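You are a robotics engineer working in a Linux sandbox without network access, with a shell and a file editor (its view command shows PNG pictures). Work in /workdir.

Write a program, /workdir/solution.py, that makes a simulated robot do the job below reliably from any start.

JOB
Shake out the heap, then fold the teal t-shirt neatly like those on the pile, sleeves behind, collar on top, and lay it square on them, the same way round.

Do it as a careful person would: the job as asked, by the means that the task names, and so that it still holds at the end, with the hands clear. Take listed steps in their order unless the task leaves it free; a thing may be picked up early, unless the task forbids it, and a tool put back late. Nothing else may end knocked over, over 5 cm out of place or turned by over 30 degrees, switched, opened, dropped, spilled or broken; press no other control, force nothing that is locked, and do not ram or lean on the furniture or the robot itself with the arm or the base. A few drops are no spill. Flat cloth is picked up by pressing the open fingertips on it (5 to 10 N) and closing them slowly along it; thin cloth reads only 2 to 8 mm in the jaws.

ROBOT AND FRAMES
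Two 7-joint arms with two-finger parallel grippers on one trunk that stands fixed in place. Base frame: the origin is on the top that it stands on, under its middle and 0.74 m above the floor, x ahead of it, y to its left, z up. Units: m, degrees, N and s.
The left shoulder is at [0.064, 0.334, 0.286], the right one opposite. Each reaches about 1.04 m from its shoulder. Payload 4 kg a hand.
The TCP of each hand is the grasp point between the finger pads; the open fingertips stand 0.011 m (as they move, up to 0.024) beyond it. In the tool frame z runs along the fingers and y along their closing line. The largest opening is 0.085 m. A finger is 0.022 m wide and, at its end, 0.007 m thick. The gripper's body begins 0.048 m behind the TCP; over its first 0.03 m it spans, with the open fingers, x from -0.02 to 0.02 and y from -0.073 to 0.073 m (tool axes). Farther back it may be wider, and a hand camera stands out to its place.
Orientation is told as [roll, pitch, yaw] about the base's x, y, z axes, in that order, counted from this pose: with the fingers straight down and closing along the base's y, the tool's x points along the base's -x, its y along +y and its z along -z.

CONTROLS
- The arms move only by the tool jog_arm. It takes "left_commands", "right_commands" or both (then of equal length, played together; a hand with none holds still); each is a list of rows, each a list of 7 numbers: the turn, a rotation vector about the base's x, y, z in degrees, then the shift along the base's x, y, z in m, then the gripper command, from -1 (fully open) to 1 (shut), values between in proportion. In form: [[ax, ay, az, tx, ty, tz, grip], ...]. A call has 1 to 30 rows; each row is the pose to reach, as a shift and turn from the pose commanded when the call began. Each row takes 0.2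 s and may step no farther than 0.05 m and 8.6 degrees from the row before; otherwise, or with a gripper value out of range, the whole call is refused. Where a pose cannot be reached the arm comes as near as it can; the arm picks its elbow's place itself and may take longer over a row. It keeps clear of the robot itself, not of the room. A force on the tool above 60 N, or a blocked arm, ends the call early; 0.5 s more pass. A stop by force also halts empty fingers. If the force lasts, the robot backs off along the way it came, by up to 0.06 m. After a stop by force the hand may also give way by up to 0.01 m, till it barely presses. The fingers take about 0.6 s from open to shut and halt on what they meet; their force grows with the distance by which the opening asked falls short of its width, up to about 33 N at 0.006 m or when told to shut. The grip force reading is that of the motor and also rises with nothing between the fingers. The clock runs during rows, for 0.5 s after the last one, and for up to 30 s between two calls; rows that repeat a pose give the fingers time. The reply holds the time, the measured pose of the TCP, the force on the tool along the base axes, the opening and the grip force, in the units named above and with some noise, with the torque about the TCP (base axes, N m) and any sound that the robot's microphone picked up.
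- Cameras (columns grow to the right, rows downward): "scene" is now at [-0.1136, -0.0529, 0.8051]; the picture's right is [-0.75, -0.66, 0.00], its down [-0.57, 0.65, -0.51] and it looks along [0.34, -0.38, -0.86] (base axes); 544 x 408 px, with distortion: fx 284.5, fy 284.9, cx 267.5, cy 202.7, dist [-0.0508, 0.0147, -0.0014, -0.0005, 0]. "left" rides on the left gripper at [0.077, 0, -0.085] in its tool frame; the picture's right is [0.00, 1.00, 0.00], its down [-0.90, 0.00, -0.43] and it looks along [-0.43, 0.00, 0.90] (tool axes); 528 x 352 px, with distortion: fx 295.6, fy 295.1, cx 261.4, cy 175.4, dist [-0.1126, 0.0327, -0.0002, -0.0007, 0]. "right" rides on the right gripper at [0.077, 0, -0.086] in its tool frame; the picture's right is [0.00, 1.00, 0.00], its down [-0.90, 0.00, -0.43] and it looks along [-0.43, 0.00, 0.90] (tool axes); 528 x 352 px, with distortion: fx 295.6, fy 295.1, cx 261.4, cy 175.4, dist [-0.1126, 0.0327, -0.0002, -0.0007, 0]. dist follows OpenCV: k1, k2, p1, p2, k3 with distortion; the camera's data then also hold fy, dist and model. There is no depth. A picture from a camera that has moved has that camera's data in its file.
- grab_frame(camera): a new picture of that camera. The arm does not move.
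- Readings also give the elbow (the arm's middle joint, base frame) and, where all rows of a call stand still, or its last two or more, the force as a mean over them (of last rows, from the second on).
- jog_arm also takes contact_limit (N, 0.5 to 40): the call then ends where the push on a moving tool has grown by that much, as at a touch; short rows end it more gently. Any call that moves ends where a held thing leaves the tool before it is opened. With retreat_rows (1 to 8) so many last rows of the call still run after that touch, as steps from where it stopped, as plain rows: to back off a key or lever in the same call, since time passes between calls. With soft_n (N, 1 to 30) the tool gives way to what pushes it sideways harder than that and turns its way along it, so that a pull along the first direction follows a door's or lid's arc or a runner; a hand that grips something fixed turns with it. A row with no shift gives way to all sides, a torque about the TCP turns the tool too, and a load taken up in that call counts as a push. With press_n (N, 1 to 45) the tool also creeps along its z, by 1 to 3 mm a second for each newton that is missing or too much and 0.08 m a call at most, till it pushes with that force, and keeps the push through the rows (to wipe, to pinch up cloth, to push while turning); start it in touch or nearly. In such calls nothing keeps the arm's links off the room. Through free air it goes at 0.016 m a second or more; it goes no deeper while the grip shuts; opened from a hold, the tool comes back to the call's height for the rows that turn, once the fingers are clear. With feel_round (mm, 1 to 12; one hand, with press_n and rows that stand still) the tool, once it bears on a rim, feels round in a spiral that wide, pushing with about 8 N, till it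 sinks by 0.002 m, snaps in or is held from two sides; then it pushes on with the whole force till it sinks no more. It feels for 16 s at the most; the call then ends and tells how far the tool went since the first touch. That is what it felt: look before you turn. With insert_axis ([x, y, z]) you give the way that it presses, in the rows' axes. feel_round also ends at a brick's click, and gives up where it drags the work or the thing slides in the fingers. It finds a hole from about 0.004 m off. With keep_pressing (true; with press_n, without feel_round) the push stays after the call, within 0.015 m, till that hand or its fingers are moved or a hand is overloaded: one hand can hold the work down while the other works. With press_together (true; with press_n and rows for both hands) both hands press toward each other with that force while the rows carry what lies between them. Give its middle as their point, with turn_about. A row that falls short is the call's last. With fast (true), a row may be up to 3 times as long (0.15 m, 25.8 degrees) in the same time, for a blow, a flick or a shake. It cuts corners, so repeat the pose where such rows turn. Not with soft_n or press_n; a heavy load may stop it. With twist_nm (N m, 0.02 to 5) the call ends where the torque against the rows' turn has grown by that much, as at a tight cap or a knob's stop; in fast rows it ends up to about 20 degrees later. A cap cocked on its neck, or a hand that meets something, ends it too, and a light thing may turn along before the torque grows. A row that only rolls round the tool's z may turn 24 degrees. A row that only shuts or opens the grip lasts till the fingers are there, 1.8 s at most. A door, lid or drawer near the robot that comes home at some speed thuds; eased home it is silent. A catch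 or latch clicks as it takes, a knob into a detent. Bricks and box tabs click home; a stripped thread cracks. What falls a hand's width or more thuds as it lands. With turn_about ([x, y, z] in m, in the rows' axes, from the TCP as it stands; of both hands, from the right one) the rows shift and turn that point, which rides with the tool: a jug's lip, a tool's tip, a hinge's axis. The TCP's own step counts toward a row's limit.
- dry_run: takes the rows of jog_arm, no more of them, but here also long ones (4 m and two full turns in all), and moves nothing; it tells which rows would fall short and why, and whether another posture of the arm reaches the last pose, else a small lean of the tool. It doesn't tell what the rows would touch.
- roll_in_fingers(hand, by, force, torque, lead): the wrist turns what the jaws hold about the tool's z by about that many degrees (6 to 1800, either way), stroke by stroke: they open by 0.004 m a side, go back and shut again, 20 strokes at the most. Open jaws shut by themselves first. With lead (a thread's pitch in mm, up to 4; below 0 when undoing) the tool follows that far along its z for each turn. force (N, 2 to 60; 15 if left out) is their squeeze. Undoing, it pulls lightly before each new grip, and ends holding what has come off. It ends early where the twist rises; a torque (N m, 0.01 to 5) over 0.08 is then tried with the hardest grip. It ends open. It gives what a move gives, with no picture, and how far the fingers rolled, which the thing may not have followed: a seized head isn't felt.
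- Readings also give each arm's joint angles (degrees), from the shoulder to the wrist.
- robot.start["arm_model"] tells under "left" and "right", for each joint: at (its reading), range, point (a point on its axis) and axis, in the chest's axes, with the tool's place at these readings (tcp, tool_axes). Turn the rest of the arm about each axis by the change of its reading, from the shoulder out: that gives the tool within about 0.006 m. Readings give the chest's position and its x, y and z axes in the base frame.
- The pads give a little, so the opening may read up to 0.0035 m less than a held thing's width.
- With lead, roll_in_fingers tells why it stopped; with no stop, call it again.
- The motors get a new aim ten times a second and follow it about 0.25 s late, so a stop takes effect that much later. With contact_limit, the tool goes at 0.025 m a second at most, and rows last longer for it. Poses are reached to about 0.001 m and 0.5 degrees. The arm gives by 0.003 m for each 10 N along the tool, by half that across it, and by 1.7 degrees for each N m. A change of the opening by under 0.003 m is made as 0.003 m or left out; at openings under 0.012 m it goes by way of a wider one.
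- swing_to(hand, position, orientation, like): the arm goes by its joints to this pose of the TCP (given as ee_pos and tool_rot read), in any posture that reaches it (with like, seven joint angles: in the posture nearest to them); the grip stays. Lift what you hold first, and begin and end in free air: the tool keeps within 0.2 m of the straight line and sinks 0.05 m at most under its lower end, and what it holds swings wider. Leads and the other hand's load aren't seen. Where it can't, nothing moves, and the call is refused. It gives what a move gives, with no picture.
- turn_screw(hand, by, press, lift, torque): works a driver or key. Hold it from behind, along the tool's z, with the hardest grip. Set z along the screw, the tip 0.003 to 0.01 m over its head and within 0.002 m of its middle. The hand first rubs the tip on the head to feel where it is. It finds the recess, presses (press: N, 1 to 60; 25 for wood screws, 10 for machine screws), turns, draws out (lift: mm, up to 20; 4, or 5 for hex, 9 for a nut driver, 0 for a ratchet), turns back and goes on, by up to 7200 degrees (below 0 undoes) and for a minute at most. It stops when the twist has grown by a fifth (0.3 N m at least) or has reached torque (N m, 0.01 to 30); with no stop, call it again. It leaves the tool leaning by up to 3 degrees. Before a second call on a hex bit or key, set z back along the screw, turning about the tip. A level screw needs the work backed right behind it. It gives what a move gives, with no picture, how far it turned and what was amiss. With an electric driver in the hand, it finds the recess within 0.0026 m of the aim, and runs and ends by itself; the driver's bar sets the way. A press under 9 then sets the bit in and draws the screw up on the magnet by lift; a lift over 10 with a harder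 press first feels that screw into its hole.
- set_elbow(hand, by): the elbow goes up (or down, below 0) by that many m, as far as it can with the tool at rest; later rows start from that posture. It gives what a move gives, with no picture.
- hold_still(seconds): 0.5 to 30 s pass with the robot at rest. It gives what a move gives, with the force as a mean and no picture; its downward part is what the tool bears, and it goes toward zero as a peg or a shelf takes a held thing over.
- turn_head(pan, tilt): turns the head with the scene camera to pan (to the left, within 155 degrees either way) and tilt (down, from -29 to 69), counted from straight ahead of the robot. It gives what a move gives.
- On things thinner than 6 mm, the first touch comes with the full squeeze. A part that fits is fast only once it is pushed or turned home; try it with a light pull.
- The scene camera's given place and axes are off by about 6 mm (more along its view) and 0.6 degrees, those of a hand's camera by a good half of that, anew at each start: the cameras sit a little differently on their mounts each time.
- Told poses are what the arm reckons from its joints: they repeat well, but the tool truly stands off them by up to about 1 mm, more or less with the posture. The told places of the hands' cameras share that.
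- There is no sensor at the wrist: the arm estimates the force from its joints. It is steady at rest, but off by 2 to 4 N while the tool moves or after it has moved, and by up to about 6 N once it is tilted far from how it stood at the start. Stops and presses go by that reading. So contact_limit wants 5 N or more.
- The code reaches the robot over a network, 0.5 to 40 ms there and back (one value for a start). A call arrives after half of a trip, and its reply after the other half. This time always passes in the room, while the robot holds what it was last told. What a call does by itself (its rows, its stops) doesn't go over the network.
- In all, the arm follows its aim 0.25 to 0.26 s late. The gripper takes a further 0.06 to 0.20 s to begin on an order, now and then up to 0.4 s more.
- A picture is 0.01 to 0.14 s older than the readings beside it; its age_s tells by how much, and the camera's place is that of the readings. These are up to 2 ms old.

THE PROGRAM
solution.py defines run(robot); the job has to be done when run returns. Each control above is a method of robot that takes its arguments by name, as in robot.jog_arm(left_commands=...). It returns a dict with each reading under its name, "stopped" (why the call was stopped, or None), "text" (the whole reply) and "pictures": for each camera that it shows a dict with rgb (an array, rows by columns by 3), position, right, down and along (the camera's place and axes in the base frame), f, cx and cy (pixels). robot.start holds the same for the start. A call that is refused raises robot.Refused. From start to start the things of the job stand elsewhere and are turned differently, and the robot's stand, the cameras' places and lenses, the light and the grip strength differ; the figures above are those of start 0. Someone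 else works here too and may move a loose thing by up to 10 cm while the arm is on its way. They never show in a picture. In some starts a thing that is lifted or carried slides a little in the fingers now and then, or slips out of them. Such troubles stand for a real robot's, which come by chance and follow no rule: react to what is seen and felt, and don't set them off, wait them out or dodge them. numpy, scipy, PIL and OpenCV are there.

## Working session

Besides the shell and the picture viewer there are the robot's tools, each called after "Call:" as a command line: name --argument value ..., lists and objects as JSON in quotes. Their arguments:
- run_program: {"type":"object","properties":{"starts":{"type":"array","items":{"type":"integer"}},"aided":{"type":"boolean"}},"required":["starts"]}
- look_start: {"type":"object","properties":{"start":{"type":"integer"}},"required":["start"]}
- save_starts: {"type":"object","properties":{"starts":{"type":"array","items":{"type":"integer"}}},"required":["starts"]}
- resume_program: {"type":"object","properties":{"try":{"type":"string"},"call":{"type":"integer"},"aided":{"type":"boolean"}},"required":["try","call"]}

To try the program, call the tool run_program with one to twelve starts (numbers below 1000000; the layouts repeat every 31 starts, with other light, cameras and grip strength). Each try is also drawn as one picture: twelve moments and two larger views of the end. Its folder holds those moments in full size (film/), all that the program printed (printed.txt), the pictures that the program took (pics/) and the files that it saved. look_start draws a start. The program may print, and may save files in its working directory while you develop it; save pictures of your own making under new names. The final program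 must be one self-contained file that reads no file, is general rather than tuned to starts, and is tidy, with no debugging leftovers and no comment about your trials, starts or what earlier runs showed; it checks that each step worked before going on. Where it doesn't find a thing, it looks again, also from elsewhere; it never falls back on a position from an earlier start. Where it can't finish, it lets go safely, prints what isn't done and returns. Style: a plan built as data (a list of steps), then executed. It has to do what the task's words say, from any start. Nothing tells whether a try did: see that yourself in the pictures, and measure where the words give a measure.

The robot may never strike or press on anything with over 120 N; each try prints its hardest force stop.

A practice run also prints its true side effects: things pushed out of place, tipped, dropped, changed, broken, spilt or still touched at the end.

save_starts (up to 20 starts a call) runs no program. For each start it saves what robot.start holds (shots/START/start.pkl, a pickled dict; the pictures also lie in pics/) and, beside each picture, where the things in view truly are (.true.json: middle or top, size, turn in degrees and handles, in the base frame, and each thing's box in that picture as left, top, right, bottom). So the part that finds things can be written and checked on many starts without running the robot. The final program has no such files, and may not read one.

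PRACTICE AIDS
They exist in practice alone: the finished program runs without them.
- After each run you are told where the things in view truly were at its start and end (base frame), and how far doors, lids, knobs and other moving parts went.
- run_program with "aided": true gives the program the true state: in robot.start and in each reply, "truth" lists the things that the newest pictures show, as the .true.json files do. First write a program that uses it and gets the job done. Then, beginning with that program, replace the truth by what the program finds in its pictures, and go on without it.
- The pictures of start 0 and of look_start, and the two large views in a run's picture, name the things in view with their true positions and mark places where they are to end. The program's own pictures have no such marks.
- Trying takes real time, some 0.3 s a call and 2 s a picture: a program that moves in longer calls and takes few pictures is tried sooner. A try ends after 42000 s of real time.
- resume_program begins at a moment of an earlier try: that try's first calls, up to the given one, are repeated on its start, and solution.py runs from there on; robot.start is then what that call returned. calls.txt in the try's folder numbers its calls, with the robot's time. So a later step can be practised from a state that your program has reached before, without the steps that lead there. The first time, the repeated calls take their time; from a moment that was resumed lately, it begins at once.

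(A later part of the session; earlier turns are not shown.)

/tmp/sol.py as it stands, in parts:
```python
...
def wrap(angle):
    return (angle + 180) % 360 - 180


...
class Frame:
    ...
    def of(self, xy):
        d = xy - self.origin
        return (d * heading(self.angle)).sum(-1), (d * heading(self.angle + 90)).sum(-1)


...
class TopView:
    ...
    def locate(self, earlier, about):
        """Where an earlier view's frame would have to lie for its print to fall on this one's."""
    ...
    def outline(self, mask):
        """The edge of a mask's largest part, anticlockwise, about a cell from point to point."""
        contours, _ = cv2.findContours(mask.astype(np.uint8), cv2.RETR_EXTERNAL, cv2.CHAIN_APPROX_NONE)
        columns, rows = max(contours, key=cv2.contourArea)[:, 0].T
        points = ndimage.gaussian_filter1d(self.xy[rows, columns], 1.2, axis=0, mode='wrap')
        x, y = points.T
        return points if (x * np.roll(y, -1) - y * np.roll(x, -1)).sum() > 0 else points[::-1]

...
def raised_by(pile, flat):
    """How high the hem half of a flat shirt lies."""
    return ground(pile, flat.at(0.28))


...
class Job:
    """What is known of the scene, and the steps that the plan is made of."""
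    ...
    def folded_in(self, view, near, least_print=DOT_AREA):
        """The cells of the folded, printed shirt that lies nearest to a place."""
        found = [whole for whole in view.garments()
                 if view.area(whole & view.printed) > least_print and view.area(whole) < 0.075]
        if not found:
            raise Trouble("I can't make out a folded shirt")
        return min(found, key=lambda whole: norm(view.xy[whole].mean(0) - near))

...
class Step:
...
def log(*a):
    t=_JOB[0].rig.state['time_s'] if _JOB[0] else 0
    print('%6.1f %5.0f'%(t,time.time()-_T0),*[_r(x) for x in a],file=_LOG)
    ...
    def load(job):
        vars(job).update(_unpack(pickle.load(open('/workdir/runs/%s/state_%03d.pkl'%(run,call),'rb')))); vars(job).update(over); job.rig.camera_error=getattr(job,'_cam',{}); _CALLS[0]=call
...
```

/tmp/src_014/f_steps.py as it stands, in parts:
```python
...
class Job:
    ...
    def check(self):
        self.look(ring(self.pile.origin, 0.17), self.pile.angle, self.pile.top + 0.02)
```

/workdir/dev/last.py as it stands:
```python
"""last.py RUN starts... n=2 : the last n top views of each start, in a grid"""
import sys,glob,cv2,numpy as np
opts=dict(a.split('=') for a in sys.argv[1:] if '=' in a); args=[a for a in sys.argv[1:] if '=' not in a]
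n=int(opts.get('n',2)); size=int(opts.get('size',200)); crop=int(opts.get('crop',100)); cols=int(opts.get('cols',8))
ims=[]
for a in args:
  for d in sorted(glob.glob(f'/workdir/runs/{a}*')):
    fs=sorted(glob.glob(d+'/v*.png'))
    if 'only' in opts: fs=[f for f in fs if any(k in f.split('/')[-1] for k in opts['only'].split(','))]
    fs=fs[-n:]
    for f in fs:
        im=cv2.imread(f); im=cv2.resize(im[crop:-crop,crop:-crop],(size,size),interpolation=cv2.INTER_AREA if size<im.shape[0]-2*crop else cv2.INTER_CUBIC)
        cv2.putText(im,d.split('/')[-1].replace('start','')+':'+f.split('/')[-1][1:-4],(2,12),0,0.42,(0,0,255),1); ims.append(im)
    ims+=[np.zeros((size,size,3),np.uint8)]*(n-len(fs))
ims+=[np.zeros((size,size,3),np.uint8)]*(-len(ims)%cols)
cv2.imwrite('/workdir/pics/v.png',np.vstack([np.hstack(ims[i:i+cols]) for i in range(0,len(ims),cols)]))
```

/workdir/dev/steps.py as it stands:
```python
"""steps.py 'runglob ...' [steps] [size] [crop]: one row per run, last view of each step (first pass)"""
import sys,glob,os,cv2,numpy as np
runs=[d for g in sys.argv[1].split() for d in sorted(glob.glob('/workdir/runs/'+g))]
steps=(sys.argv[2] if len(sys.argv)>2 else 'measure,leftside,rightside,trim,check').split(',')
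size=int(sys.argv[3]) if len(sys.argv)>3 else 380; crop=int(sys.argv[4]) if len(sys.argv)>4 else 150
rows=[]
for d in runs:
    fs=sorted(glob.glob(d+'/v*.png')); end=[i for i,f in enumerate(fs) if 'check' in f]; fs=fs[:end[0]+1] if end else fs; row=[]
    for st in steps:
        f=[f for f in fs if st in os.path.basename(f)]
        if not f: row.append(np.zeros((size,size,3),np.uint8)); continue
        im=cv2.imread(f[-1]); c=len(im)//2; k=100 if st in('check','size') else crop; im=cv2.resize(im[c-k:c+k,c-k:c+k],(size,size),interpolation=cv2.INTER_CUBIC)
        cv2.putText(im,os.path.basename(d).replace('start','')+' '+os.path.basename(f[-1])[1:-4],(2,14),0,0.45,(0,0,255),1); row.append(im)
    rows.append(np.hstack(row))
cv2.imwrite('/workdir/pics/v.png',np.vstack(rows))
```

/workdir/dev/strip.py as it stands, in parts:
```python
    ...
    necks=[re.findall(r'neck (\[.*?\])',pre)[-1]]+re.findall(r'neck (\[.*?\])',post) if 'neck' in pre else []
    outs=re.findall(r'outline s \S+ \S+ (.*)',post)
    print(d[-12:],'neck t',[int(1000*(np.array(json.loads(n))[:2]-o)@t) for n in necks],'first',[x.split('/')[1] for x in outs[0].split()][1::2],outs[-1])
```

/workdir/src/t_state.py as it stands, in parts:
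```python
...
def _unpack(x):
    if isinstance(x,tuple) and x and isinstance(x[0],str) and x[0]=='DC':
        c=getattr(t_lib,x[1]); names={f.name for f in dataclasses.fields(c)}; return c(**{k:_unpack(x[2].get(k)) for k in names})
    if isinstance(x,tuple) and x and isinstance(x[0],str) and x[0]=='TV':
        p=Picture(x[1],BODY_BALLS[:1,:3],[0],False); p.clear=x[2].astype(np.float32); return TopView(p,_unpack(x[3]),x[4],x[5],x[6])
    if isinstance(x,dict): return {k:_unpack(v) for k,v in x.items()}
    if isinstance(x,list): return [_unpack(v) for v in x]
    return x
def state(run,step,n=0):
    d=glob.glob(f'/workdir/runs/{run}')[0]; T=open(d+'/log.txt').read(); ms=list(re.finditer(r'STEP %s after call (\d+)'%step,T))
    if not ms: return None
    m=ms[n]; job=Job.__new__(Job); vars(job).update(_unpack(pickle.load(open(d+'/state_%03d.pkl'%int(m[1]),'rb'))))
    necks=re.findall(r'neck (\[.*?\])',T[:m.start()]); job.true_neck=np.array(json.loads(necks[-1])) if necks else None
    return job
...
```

View /workdir/pics/v.png

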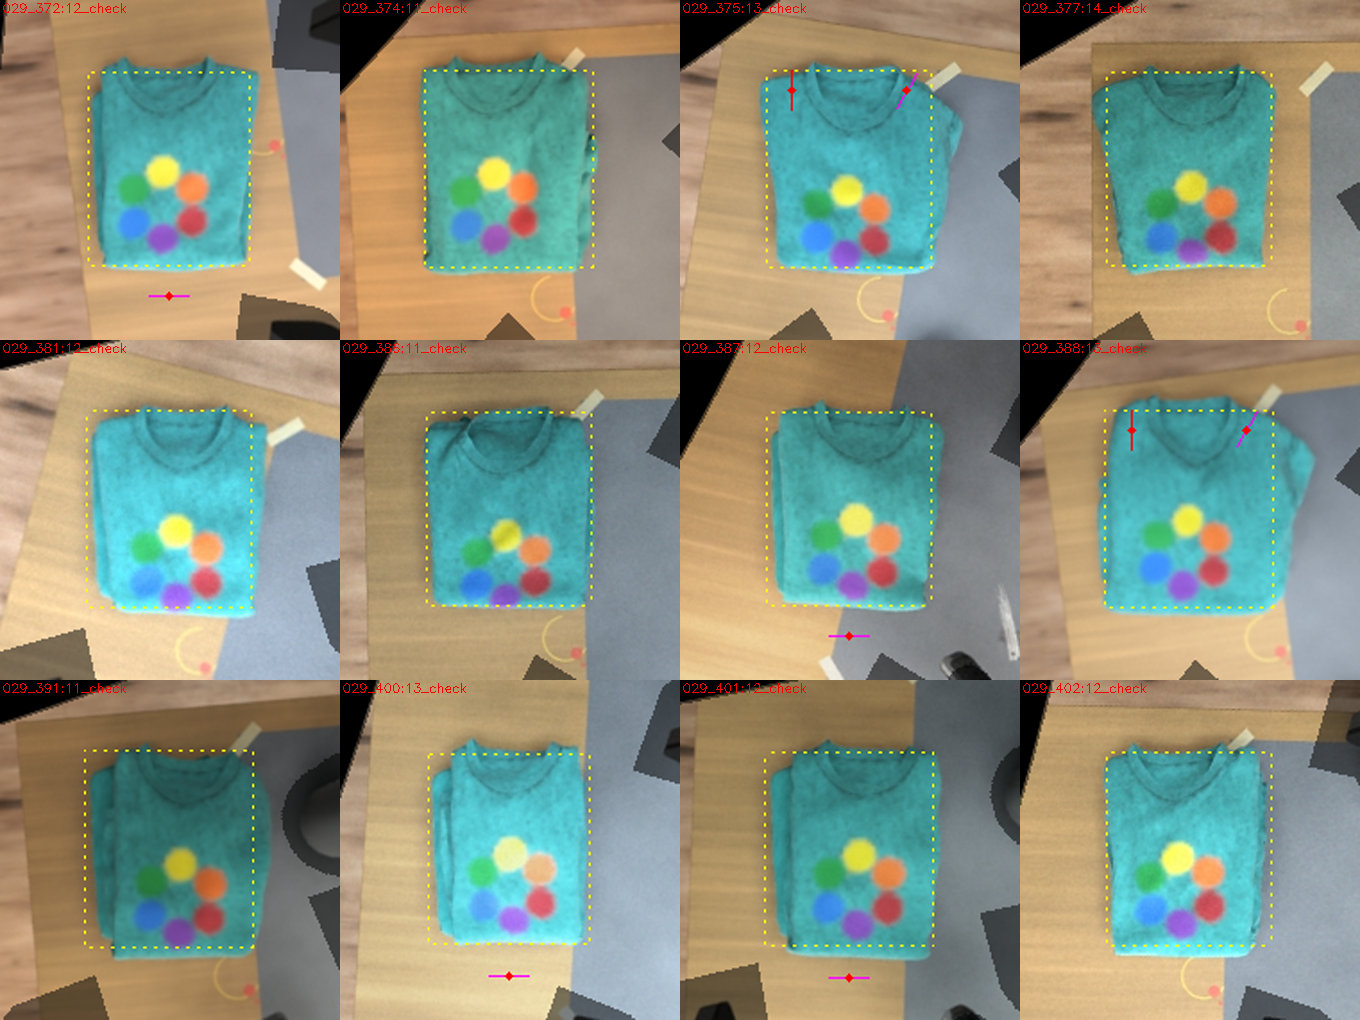

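View /workdir/pics/v2.png

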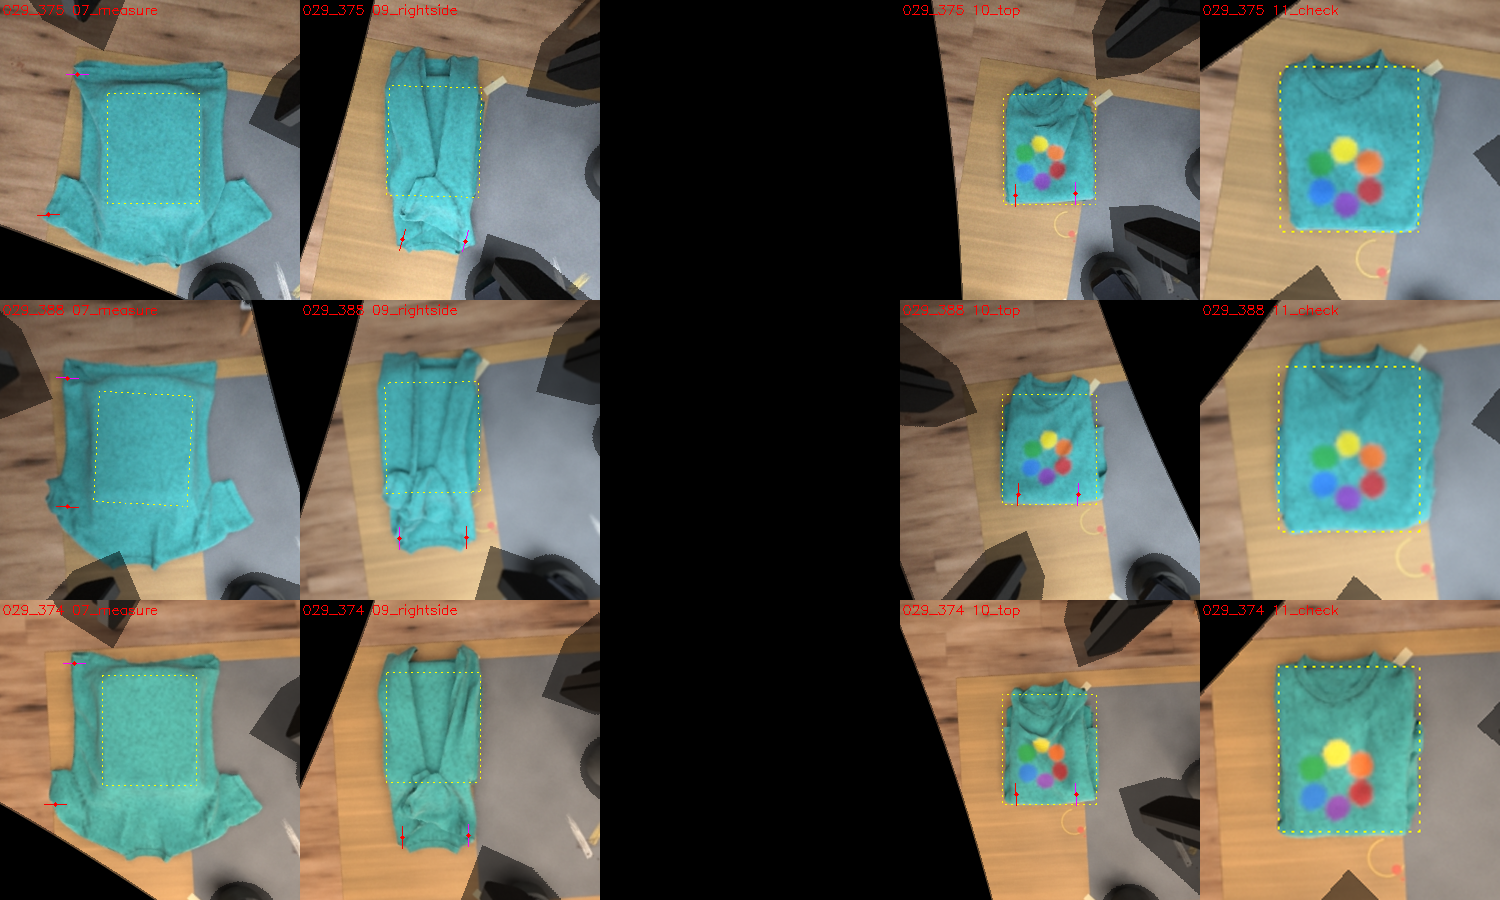

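```bash
cd /workdir/src; cat > ../dev/flare.py <<'E'
"""flare.py RUNGLOB: strip half-widths before the half fold against the final extents (first check)"""
from t_state import *
from t_state import _unpack
for d in sorted(sum([glob.glob('/workdir/runs/'+g) for g in sys.argv[1:]],[])):
    T=open(d+'/log.txt').read(); m=re.search(r'STEP check.*?STEP \S+ after call (\d+)',T,re.S)
    if not m: continue
    try: j=_unpack(pickle.load(open(d+'/state_%03d.pkl'%int(m[1]),'rb')))
    except Exception as e: print(d,e); continue
    J=Job.__new__(Job); vars(J).update(j); v,p=J.view,J.pile
    try: o=v.outline(J.folded_in(v,p.origin))
    except Trouble: continue
    s,t=p.of(o); top,_=v.locate(J.pile_view,p)
    ext=lambda side,a,b:1000*(side*t)[(s>a)&(s<b)].max()
    pre=T[:m.start()]; line=re.findall(r'outline s \S+ \S+ (.*)',pre)[-1]
    kind='B' if 'STEP top' in pre or raised_by(p,J.flat) else 'F' if abs(wrap(J.flat.angle))<90 else 'K'
    box=re.findall(r'STEP size.*?box \[.*?\] \S+ (\S+) (\S+)',pre,re.S)
    print(kind,d[-12:].replace('start',''),'L%2d'%(int(d.split('start')[1])%31),' '.join('%8s'%x.split(':')[1] for x in line.split()[1:7]),'| sh -%.0f/%.0f fold -%.0f/%.0f end %.0f/%.0f print %.0f %.0f %.0f'%(ext(-1,0.02,0.13),ext(1,0.02,0.13),ext(-1,-0.13,-0.06),ext(1,-0.13,-0.06),1000*s.min(),1000*s.max(),*(1000*np.array(p.of(top.origin))),wrap(top.angle-p.angle)),*(box[-1] if box else ''))
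E
PYTHONPATH=.:../dev:$PYTHONPATH python3 ../dev/flare.py '024*' '025*' '027*' '028*' '029*' | sort
```

```text
B 024_251 L 3   -75/63   -64/73  nan/nan  nan/nan  nan/nan  nan/nan | sh -86/89 fold -84/88 end -112/116 print 18 4 3
B 024_264 L16   -85/78   -92/94   -97/72  nan/nan  nan/nan  nan/nan | sh -86/98 fold -96/88 end -104/102 print -11 -16 -1
B 024_274 L26   -81/79   -80/84   nan/88  nan/nan  nan/105  nan/128 | sh -86/122 fold -88/110 end -104/115 print 17 -4 -2
B 025_280 L 1   -82/84   -73/87  nan/nan  nan/nan  nan/nan  nan/110 | sh -92/100 fold -84/88 end -108/107 print -9 6 1
B 025_283 L 4   -79/81   -86/82  nan/nan  nan/nan  nan/nan  nan/107 | sh -104/102 fold -108/88 end -112/111 print -2 10 5
B 025_285 L 6   -82/82   -77/87  nan/nan  nan/nan  nan/nan  nan/nan | sh -118/96 fold -106/84 end -118/104 print -16 -14 -2
B 025_290 L11   -69/70   -70/63  nan/nan  nan/nan  nan/nan  nan/nan | sh -110/92 fold -98/81 end -104/117 print 16 19 12
B 025_297 L18   -67/67   -70/74  nan/nan  nan/nan  nan/nan  nan/nan | sh -92/94 fold -84/92 end -114/103 print -14 8 -4
B 025_300 L21   -78/82   -80/79   -85/93  nan/nan  nan/nan  nan/nan | sh -94/102 fold -90/94 end -110/105 print -18 25 12
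B 025_305 L26   -74/74   -73/78  nan/nan  nan/nan  nan/nan  nan/nan | sh -86/90 fold -83/94 end -110/102 print -14 0 -3
B 027_311 L 1   -85/89  nan/nan  nan/nan  nan/nan  nan/nan   nan/90 | sh -94/106 fold -90/88 end -114/116 print 5 7 6
B 027_312 L 2   -87/87  nan/nan  nan/nan  nan/nan  nan/nan  -78/nan | sh -86/106 fold -90/86 end -114/100 print -14 22 7
B 027_313 L 3   -81/83  nan/nan  nan/nan  nan/nan  nan/nan  nan/nan | sh -90/106 fold -84/94 end -118/106 print -23 30 11
B 027_314 L 4   -94/94  -86/nan  nan/101  nan/nan  nan/nan  nan/nan | sh -112/100 fold -101/92 end -116/105 print -20 -16 -5
B 027_316 L 6   -90/87  nan/nan  nan/nan  nan/nan  nan/nan   -79/82 | sh -114/94 fold -102/80 end -112/102 print -8 -16 -3
B 027_321 L11   -83/83  -86/nan  nan/nan  nan/nan  nan/nan  nan/nan | sh -94/104 fold -89/95 end -112/105 print 2 8 0
B 027_326 L16   -87/88  nan/nan  nan/nan  nan/nan  nan/nan  -89/nan | sh -100/96 fold -78/100 end -110/110 print 0 12 -1
B 027_331 L21   -83/85  nan/nan  nan/nan  nan/nan  nan/nan   -83/85 | sh -86/100 fold -90/100 end -108/103 print -2 22 3
B 027_336 L26   -89/89   nan/90  nan/nan  nan/nan  nan/101   nan/89 | sh -98/102 fold -88/97 end -114/105 print -8 -12 -3
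B 028_344 L 3   -75/79  nan/nan  nan/nan  nan/nan  nan/nan   -84/88 | sh -86/104 fold -84/98 end -112/128 print 32 16 5
B 028_357 L16   -87/81  -76/nan  -70/nan  -82/nan -100/nan  -92/nan | sh -114/88 fold -116/78 end -112/116 print -14 71 16
B 028_359 L18   -87/88  nan/nan  nan/nan  nan/nan  nan/nan  nan/nan | sh -92/102 fold -88/96 end -124/111 print 0 2 -3
B 029_374 L 2   -81/81   -71/87  nan/nan  nan/nan  nan/nan  nan/nan | sh -98/98 fold -90/92 end -116/125 print 22 16 2
B 029_375 L 3   -76/78  nan/nan  nan/nan  nan/nan  nan/nan   -82/90 | sh -120/92 fold -98/79 end -110/128 print 26 4 1
B 029_388 L16   -81/83  nan/nan  nan/nan  nan/nan  nan/nan   -88/99 | sh -124/94 fold -112/94 end -110/139 print 34 0 0
F 024_253 L 5   -82/79   -77/81   -77/75   -78/76   -76/76   -73/75 | sh -110/104 fold -96/80 end -112/102 print -18 -6 4 0.221 0.174
F 024_256 L 8   -79/73   -75/78   -74/74   -74/74   -76/76   -77/77 | sh -96/90 fold -81/78 end -106/108 print -6 -11 -3 0.214 0.164
F 024_258 L10   -80/79   -78/77   -76/75   -76/73   -74/73   -72/73 | sh -106/84 fold -84/78 end -115/103 print -12 -20 -5 0.207 0.163
F 024_261 L13   -82/84   -77/79   -78/74   -77/73   -75/77   -76/79 | sh -108/96 fold -91/78 end -116/102 print -22 -10 -3 0.222 0.175
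F 024_262 L14   -81/88   -81/74   -82/80   -82/82   -82/82   -83/85 | sh -102/88 fold -100/82 end -118/111 print -34 -10 0 0.216 0.172
F 024_270 L22   -87/82   -72/75   -68/74   -75/73   -73/73   -73/70 | sh -102/108 fold -84/80 end -109/104 print -11 -18 -3 0.208 0.175
F 025_286 L 7   -79/83   -80/78   -81/76   -77/77   -78/76   -77/83 | sh -106/94 fold -90/82 end -106/114 print -4 2 4 0.222 0.176
F 027_322 L12   -82/90   -84/84   -85/79   -87/82   -84/85   -81/85 | sh -98/108 fold -90/90 end -120/103 print -14 -6 -3 0.225 0.184
F 028_346 L 5   -79/81   -80/77   -80/78   -81/79   -81/81   -82/85 | sh -104/104 fold -96/83 end -118/106 print -10 -14 -3 0.233 0.178
F 028_349 L 8   -81/94   -85/74   -84/78   -83/80   -84/88   -86/92 | sh -112/98 fold -100/86 end -128/116 print -2 -14 -3 0.244 0.185
F 028_354 L13   -81/75   -80/78   -77/81   -74/82   -81/81   -86/79 | sh -110/86 fold -96/78 end -122/115 print 4 -14 -2 0.229 0.173
F 029_377 L 5   -77/74   -73/75   -76/76   -77/77   -78/80   -83/79 | sh -94/106 fold -82/78 end -116/114 print 7 -5 0 0.23 0.165
F 029_381 L 9   -77/77   -75/74   -75/71   -75/75   -77/79   -81/80 | sh -108/86 fold -100/80 end -120/112 print -0 -12 0 0.233 0.18
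F 029_386 L14   -74/79   -79/77   -83/80   -83/79   -84/84   -83/89 | sh -94/94 fold -89/84 end -110/112 print -4 0 -1 0.221 0.178
K 024_267 L19   -76/82   -78/77   -79/77   -80/78   -80/80   -79/83 | sh -104/102 fold -87/82 end -104/109 print 6 -0 1 0.215 0.177
K 024_268 L20   -77/85   -82/80   -87/79   -88/81   -86/86   -81/89 | sh -98/86 fold -86/86 end -108/100 print -14 2 -1 0.212 0.174
K 024_277 L29   -74/79   -74/75   -75/76   -77/75   -78/77   -77/78 | sh -102/92 fold -82/82 end -108/107 print 3 -6 -1 0.221 0.158
K 028_341 L 0   -65/71   -69/68   -73/69   -75/71   -76/74   -76/82 | sh -94/108 fold -78/86 end -104/121 print 18 -9 -3 0.221 0.165
K 028_356 L15   -70/73   -73/72   -74/73   -77/77   -79/78   -79/82 | sh -96/86 fold -84/80 end -122/115 print 10 -6 -3 0.229 0.166
K 028_360 L19   -72/76   -75/75   -75/73   -78/76   -80/80   -82/84 | sh -94/88 fold -90/80 end -118/115 print 8 -10 1 0.246 0.17
K 028_369 L28   -74/73   -74/75   -72/74   -74/74   -74/76   -82/80 | sh -114/84 fold -93/84 end -116/126 print 34 -18 -6 0.233 0.169
K 029_372 L 0   -71/71   -70/70   -73/73   -75/75   -80/78   -83/83 | sh -98/84 fold -88/78 end -112/121 print 23 4 0 0.226 0.164
K 029_387 L15   -74/71   -73/73   -71/75   -73/77   -79/80   -83/78 | sh -104/86 fold -89/80 end -112/117 print 12 -14 -2 0.234 0.165
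K 029_391 L19   -71/75   -73/73   -75/73   -78/75   -79/81   -81/83 | sh -112/86 fold -104/78 end -120/113 print 8 -18 -4 0.243 0.173
K 029_400 L28   -69/69   -70/68   -72/74   -74/76   -78/78   -81/81 | sh -86/84 fold -86/78 end -104/119 print 18 -5 2 0.224 0.165
K 029_401 L29   -70/68   -70/70   -71/72   -76/77   -80/78   -80/82 | sh -102/86 fold -95/80 end -124/118 print 16 -16 -1 0.25 0.171
K 029_402 L30   -71/71   -71/71   -73/73   -77/77   -81/79   -82/85 | sh -86/94 fold -80/86 end -120/115 print 14 10 3 0.247 0.173
```

```bash
cd /workdir; ls runs/029_start388/v*.png runs/029_start375/v*.png | sed 's/.*start//' | tr '\n' ' '; python3 dev/last.py 029_start388 029_start375 n=12 size=250 crop=40 cols=6
```

```text
375/v01_find.png 375/v02_find.png 375/v03_find.png 375/v04_shake.png 375/v05_spread.png 375/v06_spread.png 375/v07_measure.png 375/v08_leftside.png 375/v09_rightside.png 375/v10_top.png 375/v11_check.png 375/v12_top.png 375/v13_check.png 375/v14_shake.png 375/v15_spread.png 375/v16_measure.png 375/v17_shake.png 375/v18_spread.png 375/v19_measure.png 375/v20_leftside.png 375/v21_rightside.png 388/v01_find.png 388/v02_find.png 388/v03_find.png 388/v04_shake.png 388/v05_spread.png 388/v06_spread.png 388/v07_measure.png 388/v08_leftside.png 388/v09_rightside.png 388/v10_top.png 388/v11_check.png 388/v12_top.png 388/v13_check.png 388/v14_shake.png 388/v15_shake.png 388/v16_shake.png 388/v17_shake.png 388/v18_shake.png 388/v19_shake.png 388/v20_shake.png 388/v21_shake.png 388/v22_shake.png 388/v23_spread.png 388/v24_measure.png 388/v25_shake.png 388/v26_spread.png 388/v27_spread.png 
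```

View /workdir/pics/v.png

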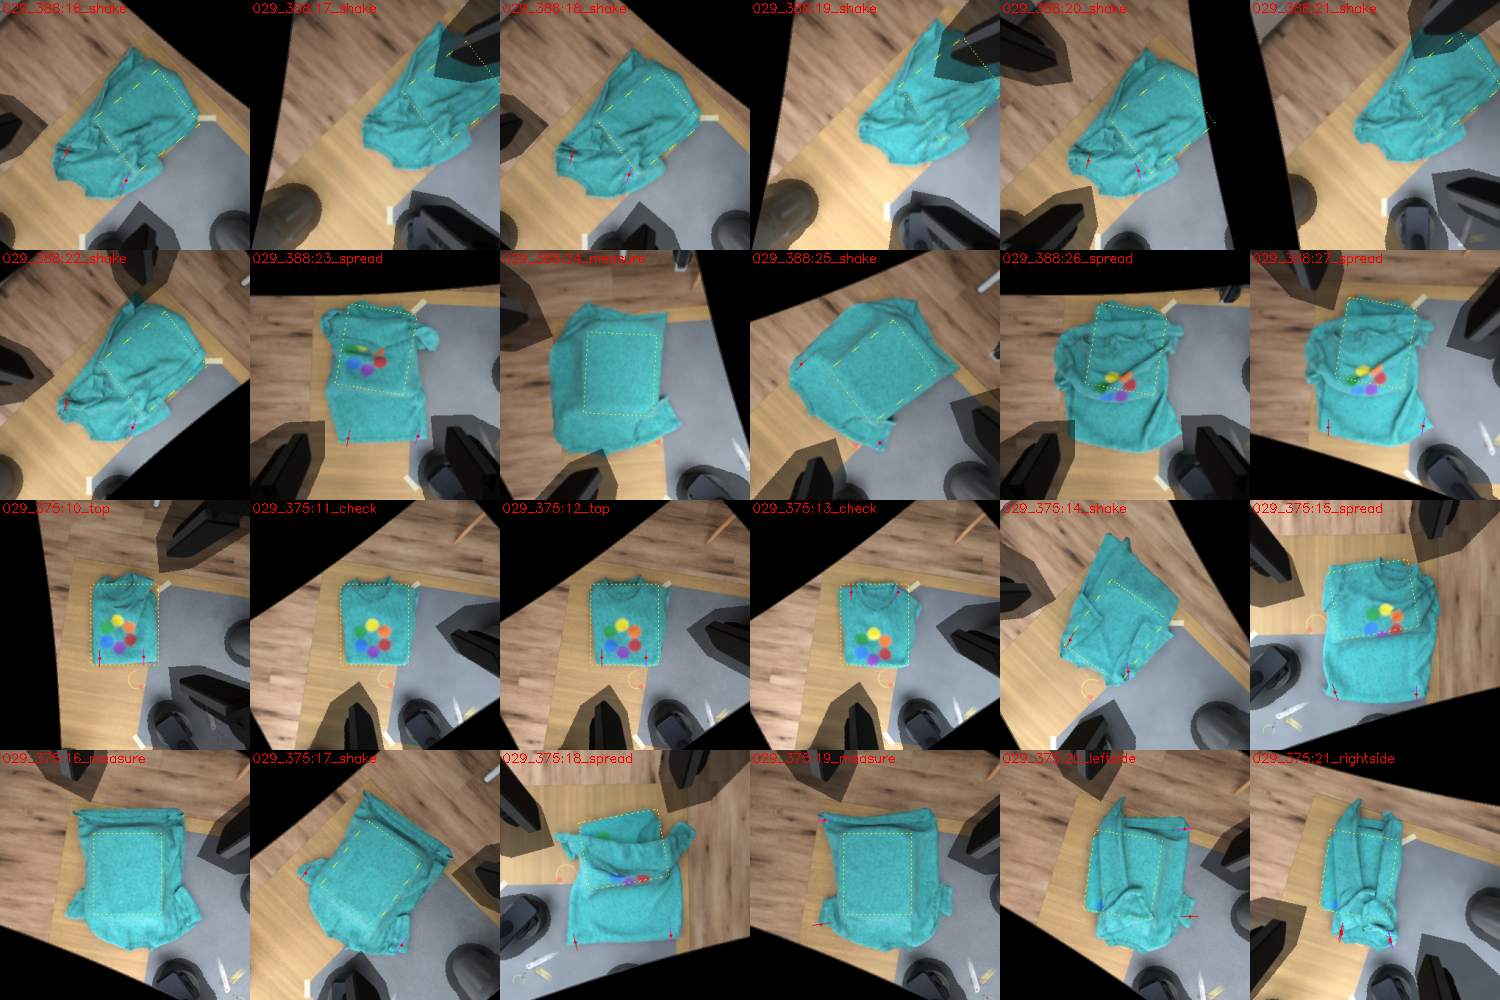

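```bash
cd /workdir; for s in 372 400 401 387 402 377 381 386; do echo "== $s $(grep -m1 '   pile' runs/029_start$s/log.txt | cut -c15-80) $(grep -A8 'STEP find' runs/029_start$s/log.txt | grep box | cut -c15-80)"; grep -E "outline" runs/029_start$s/log.txt | head -3 | cut -c25-170; done; python3 dev/steps.py '029_start400 029_start401 029_start377 029_start381' measure,leftside,rightside,size,check 280 150
```

```text
== 372   pile [0.244, -0.562] -142.097 0.215 0.181 0.043   box [0.244, -0.562] -142.097 0.215 0.181 sticks 0.0
s -0.0 0.428 0.03:-126/112 0.06:-184/163 0.12:-198/192 0.18:-156/177 0.24:-157/157 0.30:-158/157 0.36:-157/158 0.40:-158/156
s 0.0 0.437 0.03:-127/65 0.06:-185/65 0.12:-197/63 0.18:-156/65 0.24:-157/69 0.30:-157/71 0.36:-157/75 0.40:-159/79
s 0.002 0.437 0.03:-74/67 0.06:-74/68 0.12:-74/66 0.18:-78/68 0.24:-80/70 0.30:-86/72 0.36:-89/76 0.40:-90/78
== 400   pile [0.287, -0.554] -130.475 0.215 0.18 0.042   box [0.287, -0.554] -130.475 0.215 0.18 sticks 0.0
s 0.0 0.431 0.03:-127/99 0.06:-164/162 0.12:-182/206 0.18:-152/201 0.24:-154/162 0.30:-159/160 0.36:-163/156 0.40:-168/154
s 0.006 0.441 0.03:-114/68 0.06:-162/68 0.12:-182/66 0.18:-152/73 0.24:-152/75 0.30:-156/80 0.36:-159/82 0.40:-166/83
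s 0.003 0.447 0.03:-62/74 0.06:-64/74 0.12:-66/72 0.18:-68/77 0.24:-70/79 0.30:-74/82 0.36:-78/84 0.40:-80/84
== 401   pile [0.218, -0.524] -133.016 0.218 0.185 0.044   box [0.218, -0.524] -133.016 0.218 0.185 sticks 0.0
s -0.0 0.437 0.03:-130/106 0.06:-187/161 0.12:-190/200 0.18:-155/191 0.24:-156/160 0.30:-155/157 0.36:-158/153 0.40:-165/147
s 0.002 0.441 0.03:-129/73 0.06:-187/71 0.12:-187/71 0.18:-155/73 0.24:-157/77 0.30:-155/79 0.36:-157/83 0.40:-163/85
s -0.004 0.436 0.03:-33/109 0.06:-35/105 0.12:-43/99 0.18:-51/95 0.24:-62/91 0.30:-71/87 0.36:-79/83 0.40:-83/81
== 387   pile [0.26, -0.513] -123.511 0.217 0.183 0.044   box [0.26, -0.513] -123.511 0.217 0.183 sticks 0.0
s 0.0 0.44 0.03:-129/100 0.06:-179/164 0.12:-219/202 0.18:-156/198 0.24:-158/160 0.30:-160/160 0.36:-160/158 0.40:-159/158
s 0.001 0.449 0.03:-126/76 0.06:-178/76 0.12:-216/74 0.18:-154/76 0.24:-156/79 0.30:-158/80 0.36:-160/78 0.40:-160/78
s 0.003 0.449 0.03:-63/83 0.06:-61/83 0.12:-63/83 0.18:-63/83 0.24:-67/83 0.30:-75/83 0.36:-81/81 0.40:-86/79
== 402   pile [0.334, -0.43] -134.288 0.218 0.184 0.044   box [0.334, -0.43] -134.288 0.218 0.184 sticks 0.0
s 0.0 0.429 0.03:-126/116 0.06:-176/178 0.12:-185/237 0.18:-156/201 0.24:-159/161 0.30:-160/160 0.36:-161/158 0.40:-163/160
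s 0.001 0.44 0.03:-126/78 0.06:-176/73 0.12:-185/72 0.18:-158/74 0.24:-158/78 0.30:-160/80 0.36:-160/86 0.40:-164/88
s -0.003 0.438 0.03:-51/97 0.06:-51/93 0.12:-55/87 0.18:-61/85 0.24:-70/85 0.30:-77/83 0.36:-81/85 0.40:-85/86
== 377   pile [0.595, -0.237] -90.668 0.217 0.183 0.043   box [0.595, -0.237] -90.668 0.217 0.183 sticks 0.0
s -0.0 0.436 0.03:-121/97 0.06:-169/160 0.12:-230/228 0.18:-190/195 0.24:-155/158 0.30:-157/158 0.36:-160/157 0.40:-161/152
s 0.001 0.445 0.03:-119/74 0.06:-169/73 0.12:-231/73 0.18:-189/73 0.24:-155/75 0.30:-157/77 0.36:-160/76 0.40:-161/73
s 0.004 0.446 0.03:-68/80 0.06:-72/79 0.12:-71/78 0.18:-74/76 0.24:-76/78 0.30:-78/80 0.36:-84/78 0.40:-88/76
== 381   pile [0.449, -0.22] -75.245 0.219 0.184 0.042   box [0.449, -0.22] -75.245 0.219 0.184 sticks 0.0
s 0.0 0.431 0.03:-117/97 0.06:-170/156 0.12:-233/223 0.18:-191/195 0.24:-152/154 0.30:-152/152 0.36:-152/151 0.40:-155/153
s 0.001 0.439 0.03:-119/75 0.06:-171/76 0.12:-233/69 0.18:-193/71 0.24:-151/75 0.30:-153/77 0.36:-155/77 0.40:-157/73
s 0.001 0.446 0.03:-66/85 0.06:-68/86 0.12:-68/83 0.18:-71/76 0.24:-72/78 0.30:-76/80 0.36:-82/80 0.40:-85/76
== 386   pile [0.472, 0.384] -1.179 0.216 0.183 0.039   box [0.472, 0.384] -1.179 0.216 0.183 sticks 0.0
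s -0.0 0.436 0.03:-114/88 0.06:-147/160 0.12:-195/224 0.18:-168/195 0.24:-148/152 0.30:-152/151 0.36:-151/150 0.40:-154/154
s 0.003 0.438 0.03:-111/65 0.06:-145/73 0.12:-192/71 0.18:-168/77 0.24:-147/76 0.30:-151/79 0.36:-151/85 0.40:-153/87
s 0.003 0.44 0.03:-66/68 0.06:-74/78 0.12:-80/76 0.18:-85/78 0.24:-86/77 0.30:-88/80 0.36:-88/84 0.40:-86/84
```

View /workdir/pics/v.png

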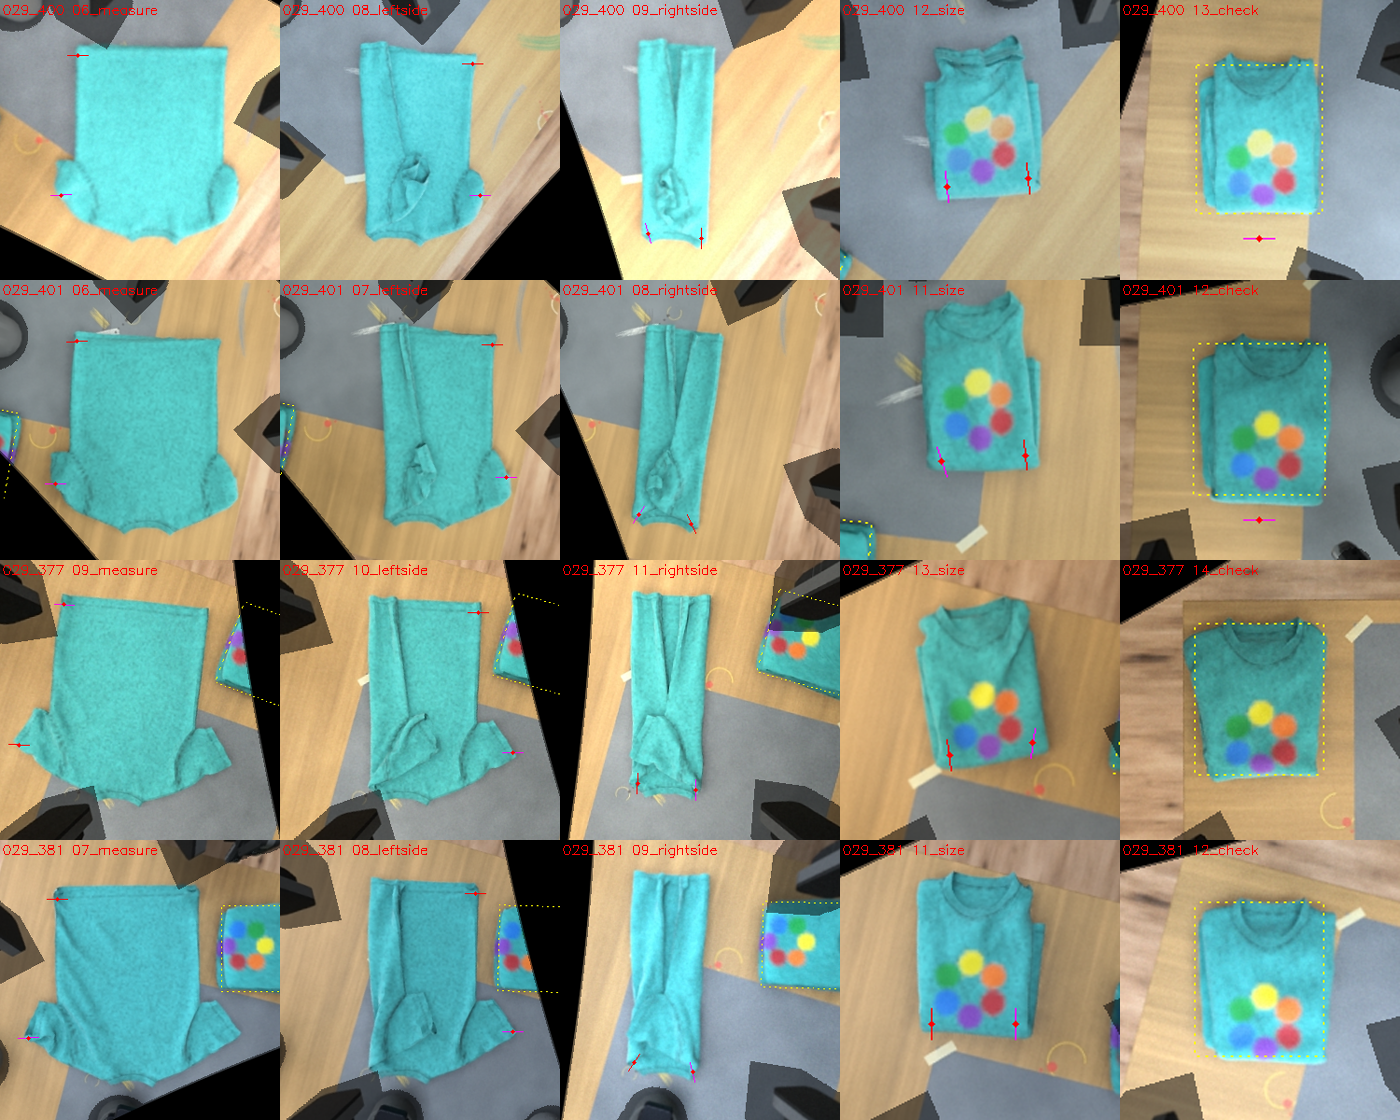

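```bash
cd /workdir; grep -E "STEP|TROUBLE|route|pinched|taut|regrip" runs/029_start388/log.txt | awk '$1>405' | cut -c1-7,14-220; grep -E "STEP|TROUBLE|route|pinched|taut|regrip" runs/029_start375/log.txt | awk '$1>415' | cut -c1-7,14-200
```

```text
 408.3 TROUBLE something sticks out -> unstack l w0.0297 g0 z0.270 F[-2.6, -2.6, 0.6] r w0.0847 g0 z0.248 F[1.9, -1.4, -1.8]
 410.1 STEP unfold after call 154
 410.1    route 13.7 l at [0.475, -0.127] yaw 37 lean 18/35 r at [0.373, -0.205] yaw 7 lean 6/24
 435.1    regrip l w0.0059 g13 z0.071 F[-3.3, -1.4, 7.4] r w0.0029 g3 z0.070 F[1.6, 0.4, 0.2]
 435.1    pinched l w0.0059 g13 z0.071 F[-3.3, -1.4, 7.4] r w0.0029 g3 z0.070 F[1.6, 0.4, 0.2]
 440.1    taut 0.166 l w0.0048 g23 z0.458 F[-3.6, -2.8, 1.2] r w0.0024 g3 z0.464 F[1.7, 0.4, 1.0]
 453.6 STEP shake after call 168
 464.4    route 1.9 l at [0.288, 0.131] yaw 64 lean 6/11 r at [0.2, -0.046] yaw 64 lean 0/30
 478.5 TROUBLE the right hand caught no cloth -> None l w0.0044 g23 z0.030 F[-3.2, -1.8, 8.4] r w0.0000 g19 z0.060 F[1.4, -2.0, 1.0]
 481.6 STEP shake after call 181
 498.5    route 3.2 l at [0.285, 0.122] yaw 65 lean 12/12 r at [0.21, -0.04] yaw 65 lean 0/30
 518.6    regrip l w0.0055 g14 z0.033 F[-0.8, -2.0, 2.3] r w0.0000 g18 z0.046 F[0.8, 0.4, 1.7]
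 518.6 TROUBLE the right hand caught no cloth -> None l w0.0055 g14 z0.033 F[-0.8, -2.0, 2.3] r w0.0000 g18 z0.046 F[0.8, 0.4, 1.7]
 521.5 STEP shake after call 199
 538.0    route 3.9 l at [0.275, 0.114] yaw 72 lean 12/22 r at [0.225, -0.041] yaw 72 lean 6/30
 552.5 TROUBLE the right hand caught no cloth -> None l w0.0073 g14 z0.029 F[-1.0, -1.4, 9.5] r w0.0000 g19 z0.064 F[0.6, -0.4, 2.1]
 555.7 STEP shake after call 216
 571.5    route 6.3 l at [0.262, 0.105] yaw 78 lean 6/11 r at [0.234, -0.031] yaw 108 lean 12/30
 591.2 TROUBLE the right hand caught no cloth -> None l w0.0053 g16 z0.029 F[-1.6, -3.8, 8.4] r w0.0000 g18 z0.061 F[0.3, -0.1, 1.9]
 598.5 STEP shake after call 233
 619.0    route 2.8 l at [0.262, 0.141] yaw 70 lean 6/11 r at [0.196, -0.039] yaw 70 lean 0/30
 640.7    pinched l w0.0073 g14 z0.028 F[-1.6, -3.7, 8.2] r w0.0035 g20 z0.027 F[2.5, -1.3, 8.3]
 646.8    taut 0.245 l w0.0064 g12 z0.432 F[-3.5, -2.9, 1.0] r w0.0035 g19 z0.433 F[3.2, 1.9, 0.4]
 658.7 STEP spread after call 255
 667.9    route 5.4 l at [0.243, 0.124] yaw 39 lean 6/20 r at [0.119, -0.019] yaw 29 lean 0/30
 692.0    regrip l w0.0044 g23 z0.029 F[-0.8, 0.0, 7.1] r w0.0029 g3 z0.029 F[1.4, 0.7, 0.2]
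 692.0    pinched l w0.0044 g23 z0.029 F[-0.8, 0.0, 7.1] r w0.0029 g3 z0.029 F[1.4, 0.7, 0.2]
 697.9    taut 0.222 l w0.0044 g23 z0.472 F[-3.5, -3.2, 0.3] r w0.0029 g2 z0.475 F[1.8, 2.1, 0.0]
 710.8 STEP measure after call 274
 722.5 TROUBLE the shirt doesn't lie flat -> shake l w0.0847 g0 z0.454 F[-1.7, -1.7, 1.2] r w0.0299 g0 z0.175 F[0.2, -0.6, -0.6]
 724.6 STEP shake after call 278
 735.2    route 1.8 l at [0.39, 0.125] yaw 45 lean 0/8 r at [0.176, -0.089] yaw 45 lean 6/30
 759.0    regrip l w0.0024 g6 z0.029 F[-2.6, -2.5, 2.2] r w0.0040 g20 z0.027 F[0.6, -1.6, 6.7]
 759.0    pinched l w0.0024 g6 z0.029 F[-2.6, -2.5, 2.2] r w0.0040 g20 z0.027 F[0.6, -1.6, 6.7]
 765.8    taut 0.357 l w0.0024 g6 z0.434 F[-3.1, -3.4, 1.5] r w0.0040 g20 z0.433 F[2.2, 2.5, 0.0]
 775.0 STEP spread after call 295
 787.9    route 4.7 l at [0.288, 0.155] yaw 48 lean 0/20 r at [0.117, -0.038] yaw 38 lean 6/30
 811.9    regrip l w0.0035 g23 z0.032 F[-1.5, -2.5, 0.5] r w0.0033 g23 z0.027 F[1.5, -2.3, 8.4]
 811.9    pinched l w0.0035 g23 z0.032 F[-1.5, -2.5, 0.5] r w0.0033 g23 z0.027 F[1.5, -2.3, 8.4]
 816.9    taut 0.295 l w0.0035 g22 z0.474 F[-3.3, -3.2, 0.2] r w0.0029 g23 z0.473 F[1.7, 0.4, 0.7]
 419.1 TROUBLE something sticks out -> unstack l w0.0853 g0 z0.270 F[0.0, -1.6, -0.9] r w0.0853 g0 z0.248 F[1.2, -2.0, -1.4]
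 420.6 STEP unfold after call 160
 420.6    route 14.8 l at [0.427, -0.059] yaw 54 lean 18/44 r at [0.352, -0.162] yaw 24 lean 6/19
 437.4    pinched l w0.0035 g31 z0.070 F[-1.2, -2.2, 8.5] r w0.0029 g31 z0.069 F[-1.3, 1.4, 7.2]
 441.6    taut 0.151 l w0.0032 g31 z0.459 F[-1.3, -2.6, -2.2] r w0.0023 g30 z0.461 F[2.2, 2.2, -1.8]
 457.5 STEP shake after call 173
 469.7    route 3.6 l at [0.297, 0.064] yaw 242 lean 12/30 r at [0.211, -0.094] yaw 272 lean 0/30
 499.5    regrip l w0.0041 g10 z0.070 F[-0.6, -1.3, 0.9] r w0.0032 g31 z0.069 F[2.9, 1.1, 8.2]
 499.5    pinched l w0.0041 g10 z0.070 F[-0.6, -1.3, 0.9] r w0.0032 g31 z0.069 F[2.9, 1.1, 8.2]
 507.7    taut 0.295 l w0.0035 g10 z0.433 F[2.3, -2.0, 0.1] r w0.0032 g31 z0.431 F[-0.7, 3.1, -2.9]
 517.0 STEP spread after call 191
 526.0    route 13.1 l at [0.064, -0.161] yaw 333 lean 0/22 r at [0.215, -0.324] yaw 133 lean 24/30
 554.3    regrip l w0.0041 g31 z0.028 F[-0.2, -1.7, 0.4] r w0.0049 g31 z0.029 F[0.7, -0.4, 6.0]
 554.3    pinched l w0.0041 g31 z0.028 F[-0.2, -1.7, 0.4] r w0.0049 g31 z0.029 F[0.7, -0.4, 6.0]
 562.7    taut 0.253 l w0.0041 g31 z0.472 F[-3.0, -3.8, -1.1] r w0.0043 g31 z0.474 F[4.2, 4.0, -1.3]
 572.3 STEP measure after call 210
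 583.8 TROUBLE the shirt doesn't lie flat -> shake l w0.0299 g0 z0.270 F[-0.8, -1.3, -0.5] r w0.0853 g0 z0.454 F[1.4, 1.3, -1.9]
 585.8 STEP shake after call 215
 592.7    route 2.3 l at [0.318, 0.12] yaw 233 lean 0/30 r at [0.122, -0.142] yaw 53 lean 12/30
 607.7    pinched l w0.0043 g31 z0.027 F[-0.7, -1.1, 9.3] r w0.0055 g20 z0.029 F[0.1, -1.4, 7.5]
 615.1    taut 0.443 l w0.0043 g31 z0.432 F[2.0, -2.3, -0.1] r w0.0052 g19 z0.431 F[-3.1, 2.2, -1.1]
 624.4 STEP spread after call 230
 635.8    route 8.5 l at [0.046, -0.142] yaw 328 lean 0/11 r at [0.241, -0.314] yaw 138 lean 18/30
 657.9    pinched l w0.0041 g31 z0.026 F[-0.5, 0.9, 6.9] r w0.0052 g18 z0.028 F[3.2, -0.9, 5.4]
 665.3    taut 0.293 l w0.0035 g30 z0.471 F[-3.1, -5.2, -1.1] r w0.0043 g31 z0.473 F[4.1, 6.5, -0.6]
 674.4 STEP measure after call 247
 685.1 STEP left side after call 251
 685.1    route 0.6 l at [0.297, 0.145] yaw -27 lean 0/29 r at [0.52, -0.027] yaw -27 lean 0/35
 702.6    pinched l w0.0032 g31 z0.026 F[-0.7, 2.1, 8.3] r w0.0029 g30 z0.028 F[2.4, 3.1, 9.7]
 720.5 STEP right side after call 264
 720.5    route 0.9 l at [0.136, -0.171] yaw -27 lean 6/35 r at [0.352, -0.267] yaw -27 lean 0/35
 738.8    pinched l w0.0035 g31 z0.029 F[-0.1, 0.9, 6.5] r w0.0032 g31 z0.028 F[0.1, -2.2, 12.4]
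 753.7 STEP trim after call 277
 753.7 STEP half after call 277
 753.7    route 12.3 l at [0.194, 0.054] yaw 48 lean 18/35 r at [0.116, -0.057] yaw 78 lean 0/6
 773.0    regrip l w0.0000 g25 z0.031 F[-0.1, -1.7, -1.2] r w0.0035 g31 z0.028 F[3.0, 0.7, 8.6]
 773.0 TROUBLE the left hand caught no cloth -> None l w0.0000 g25 z0.031 F[-0.1, -1.7, -1.2] r w0.0035 g31 z0.028 F[3.0, 0.7, 8.6]
 780.5 STEP half after call 287
 780.5    route 11.8 l at [0.202, 0.052] yaw 48 lean 18/35 r at [0.122, -0.057] yaw 78 lean 0/6
 797.0    regrip l w0.0041 g30 z0.031 F[0.8, -1.7, 2.2] r w0.0067 g15 z0.031 F[2.5, -1.0, 6.7]
 797.0    pinched l w0.0041 g30 z0.031 F[0.8, -1.7, 2.2] r w0.0067 g15 z0.031 F[2.5, -1.0, 6.7]
```

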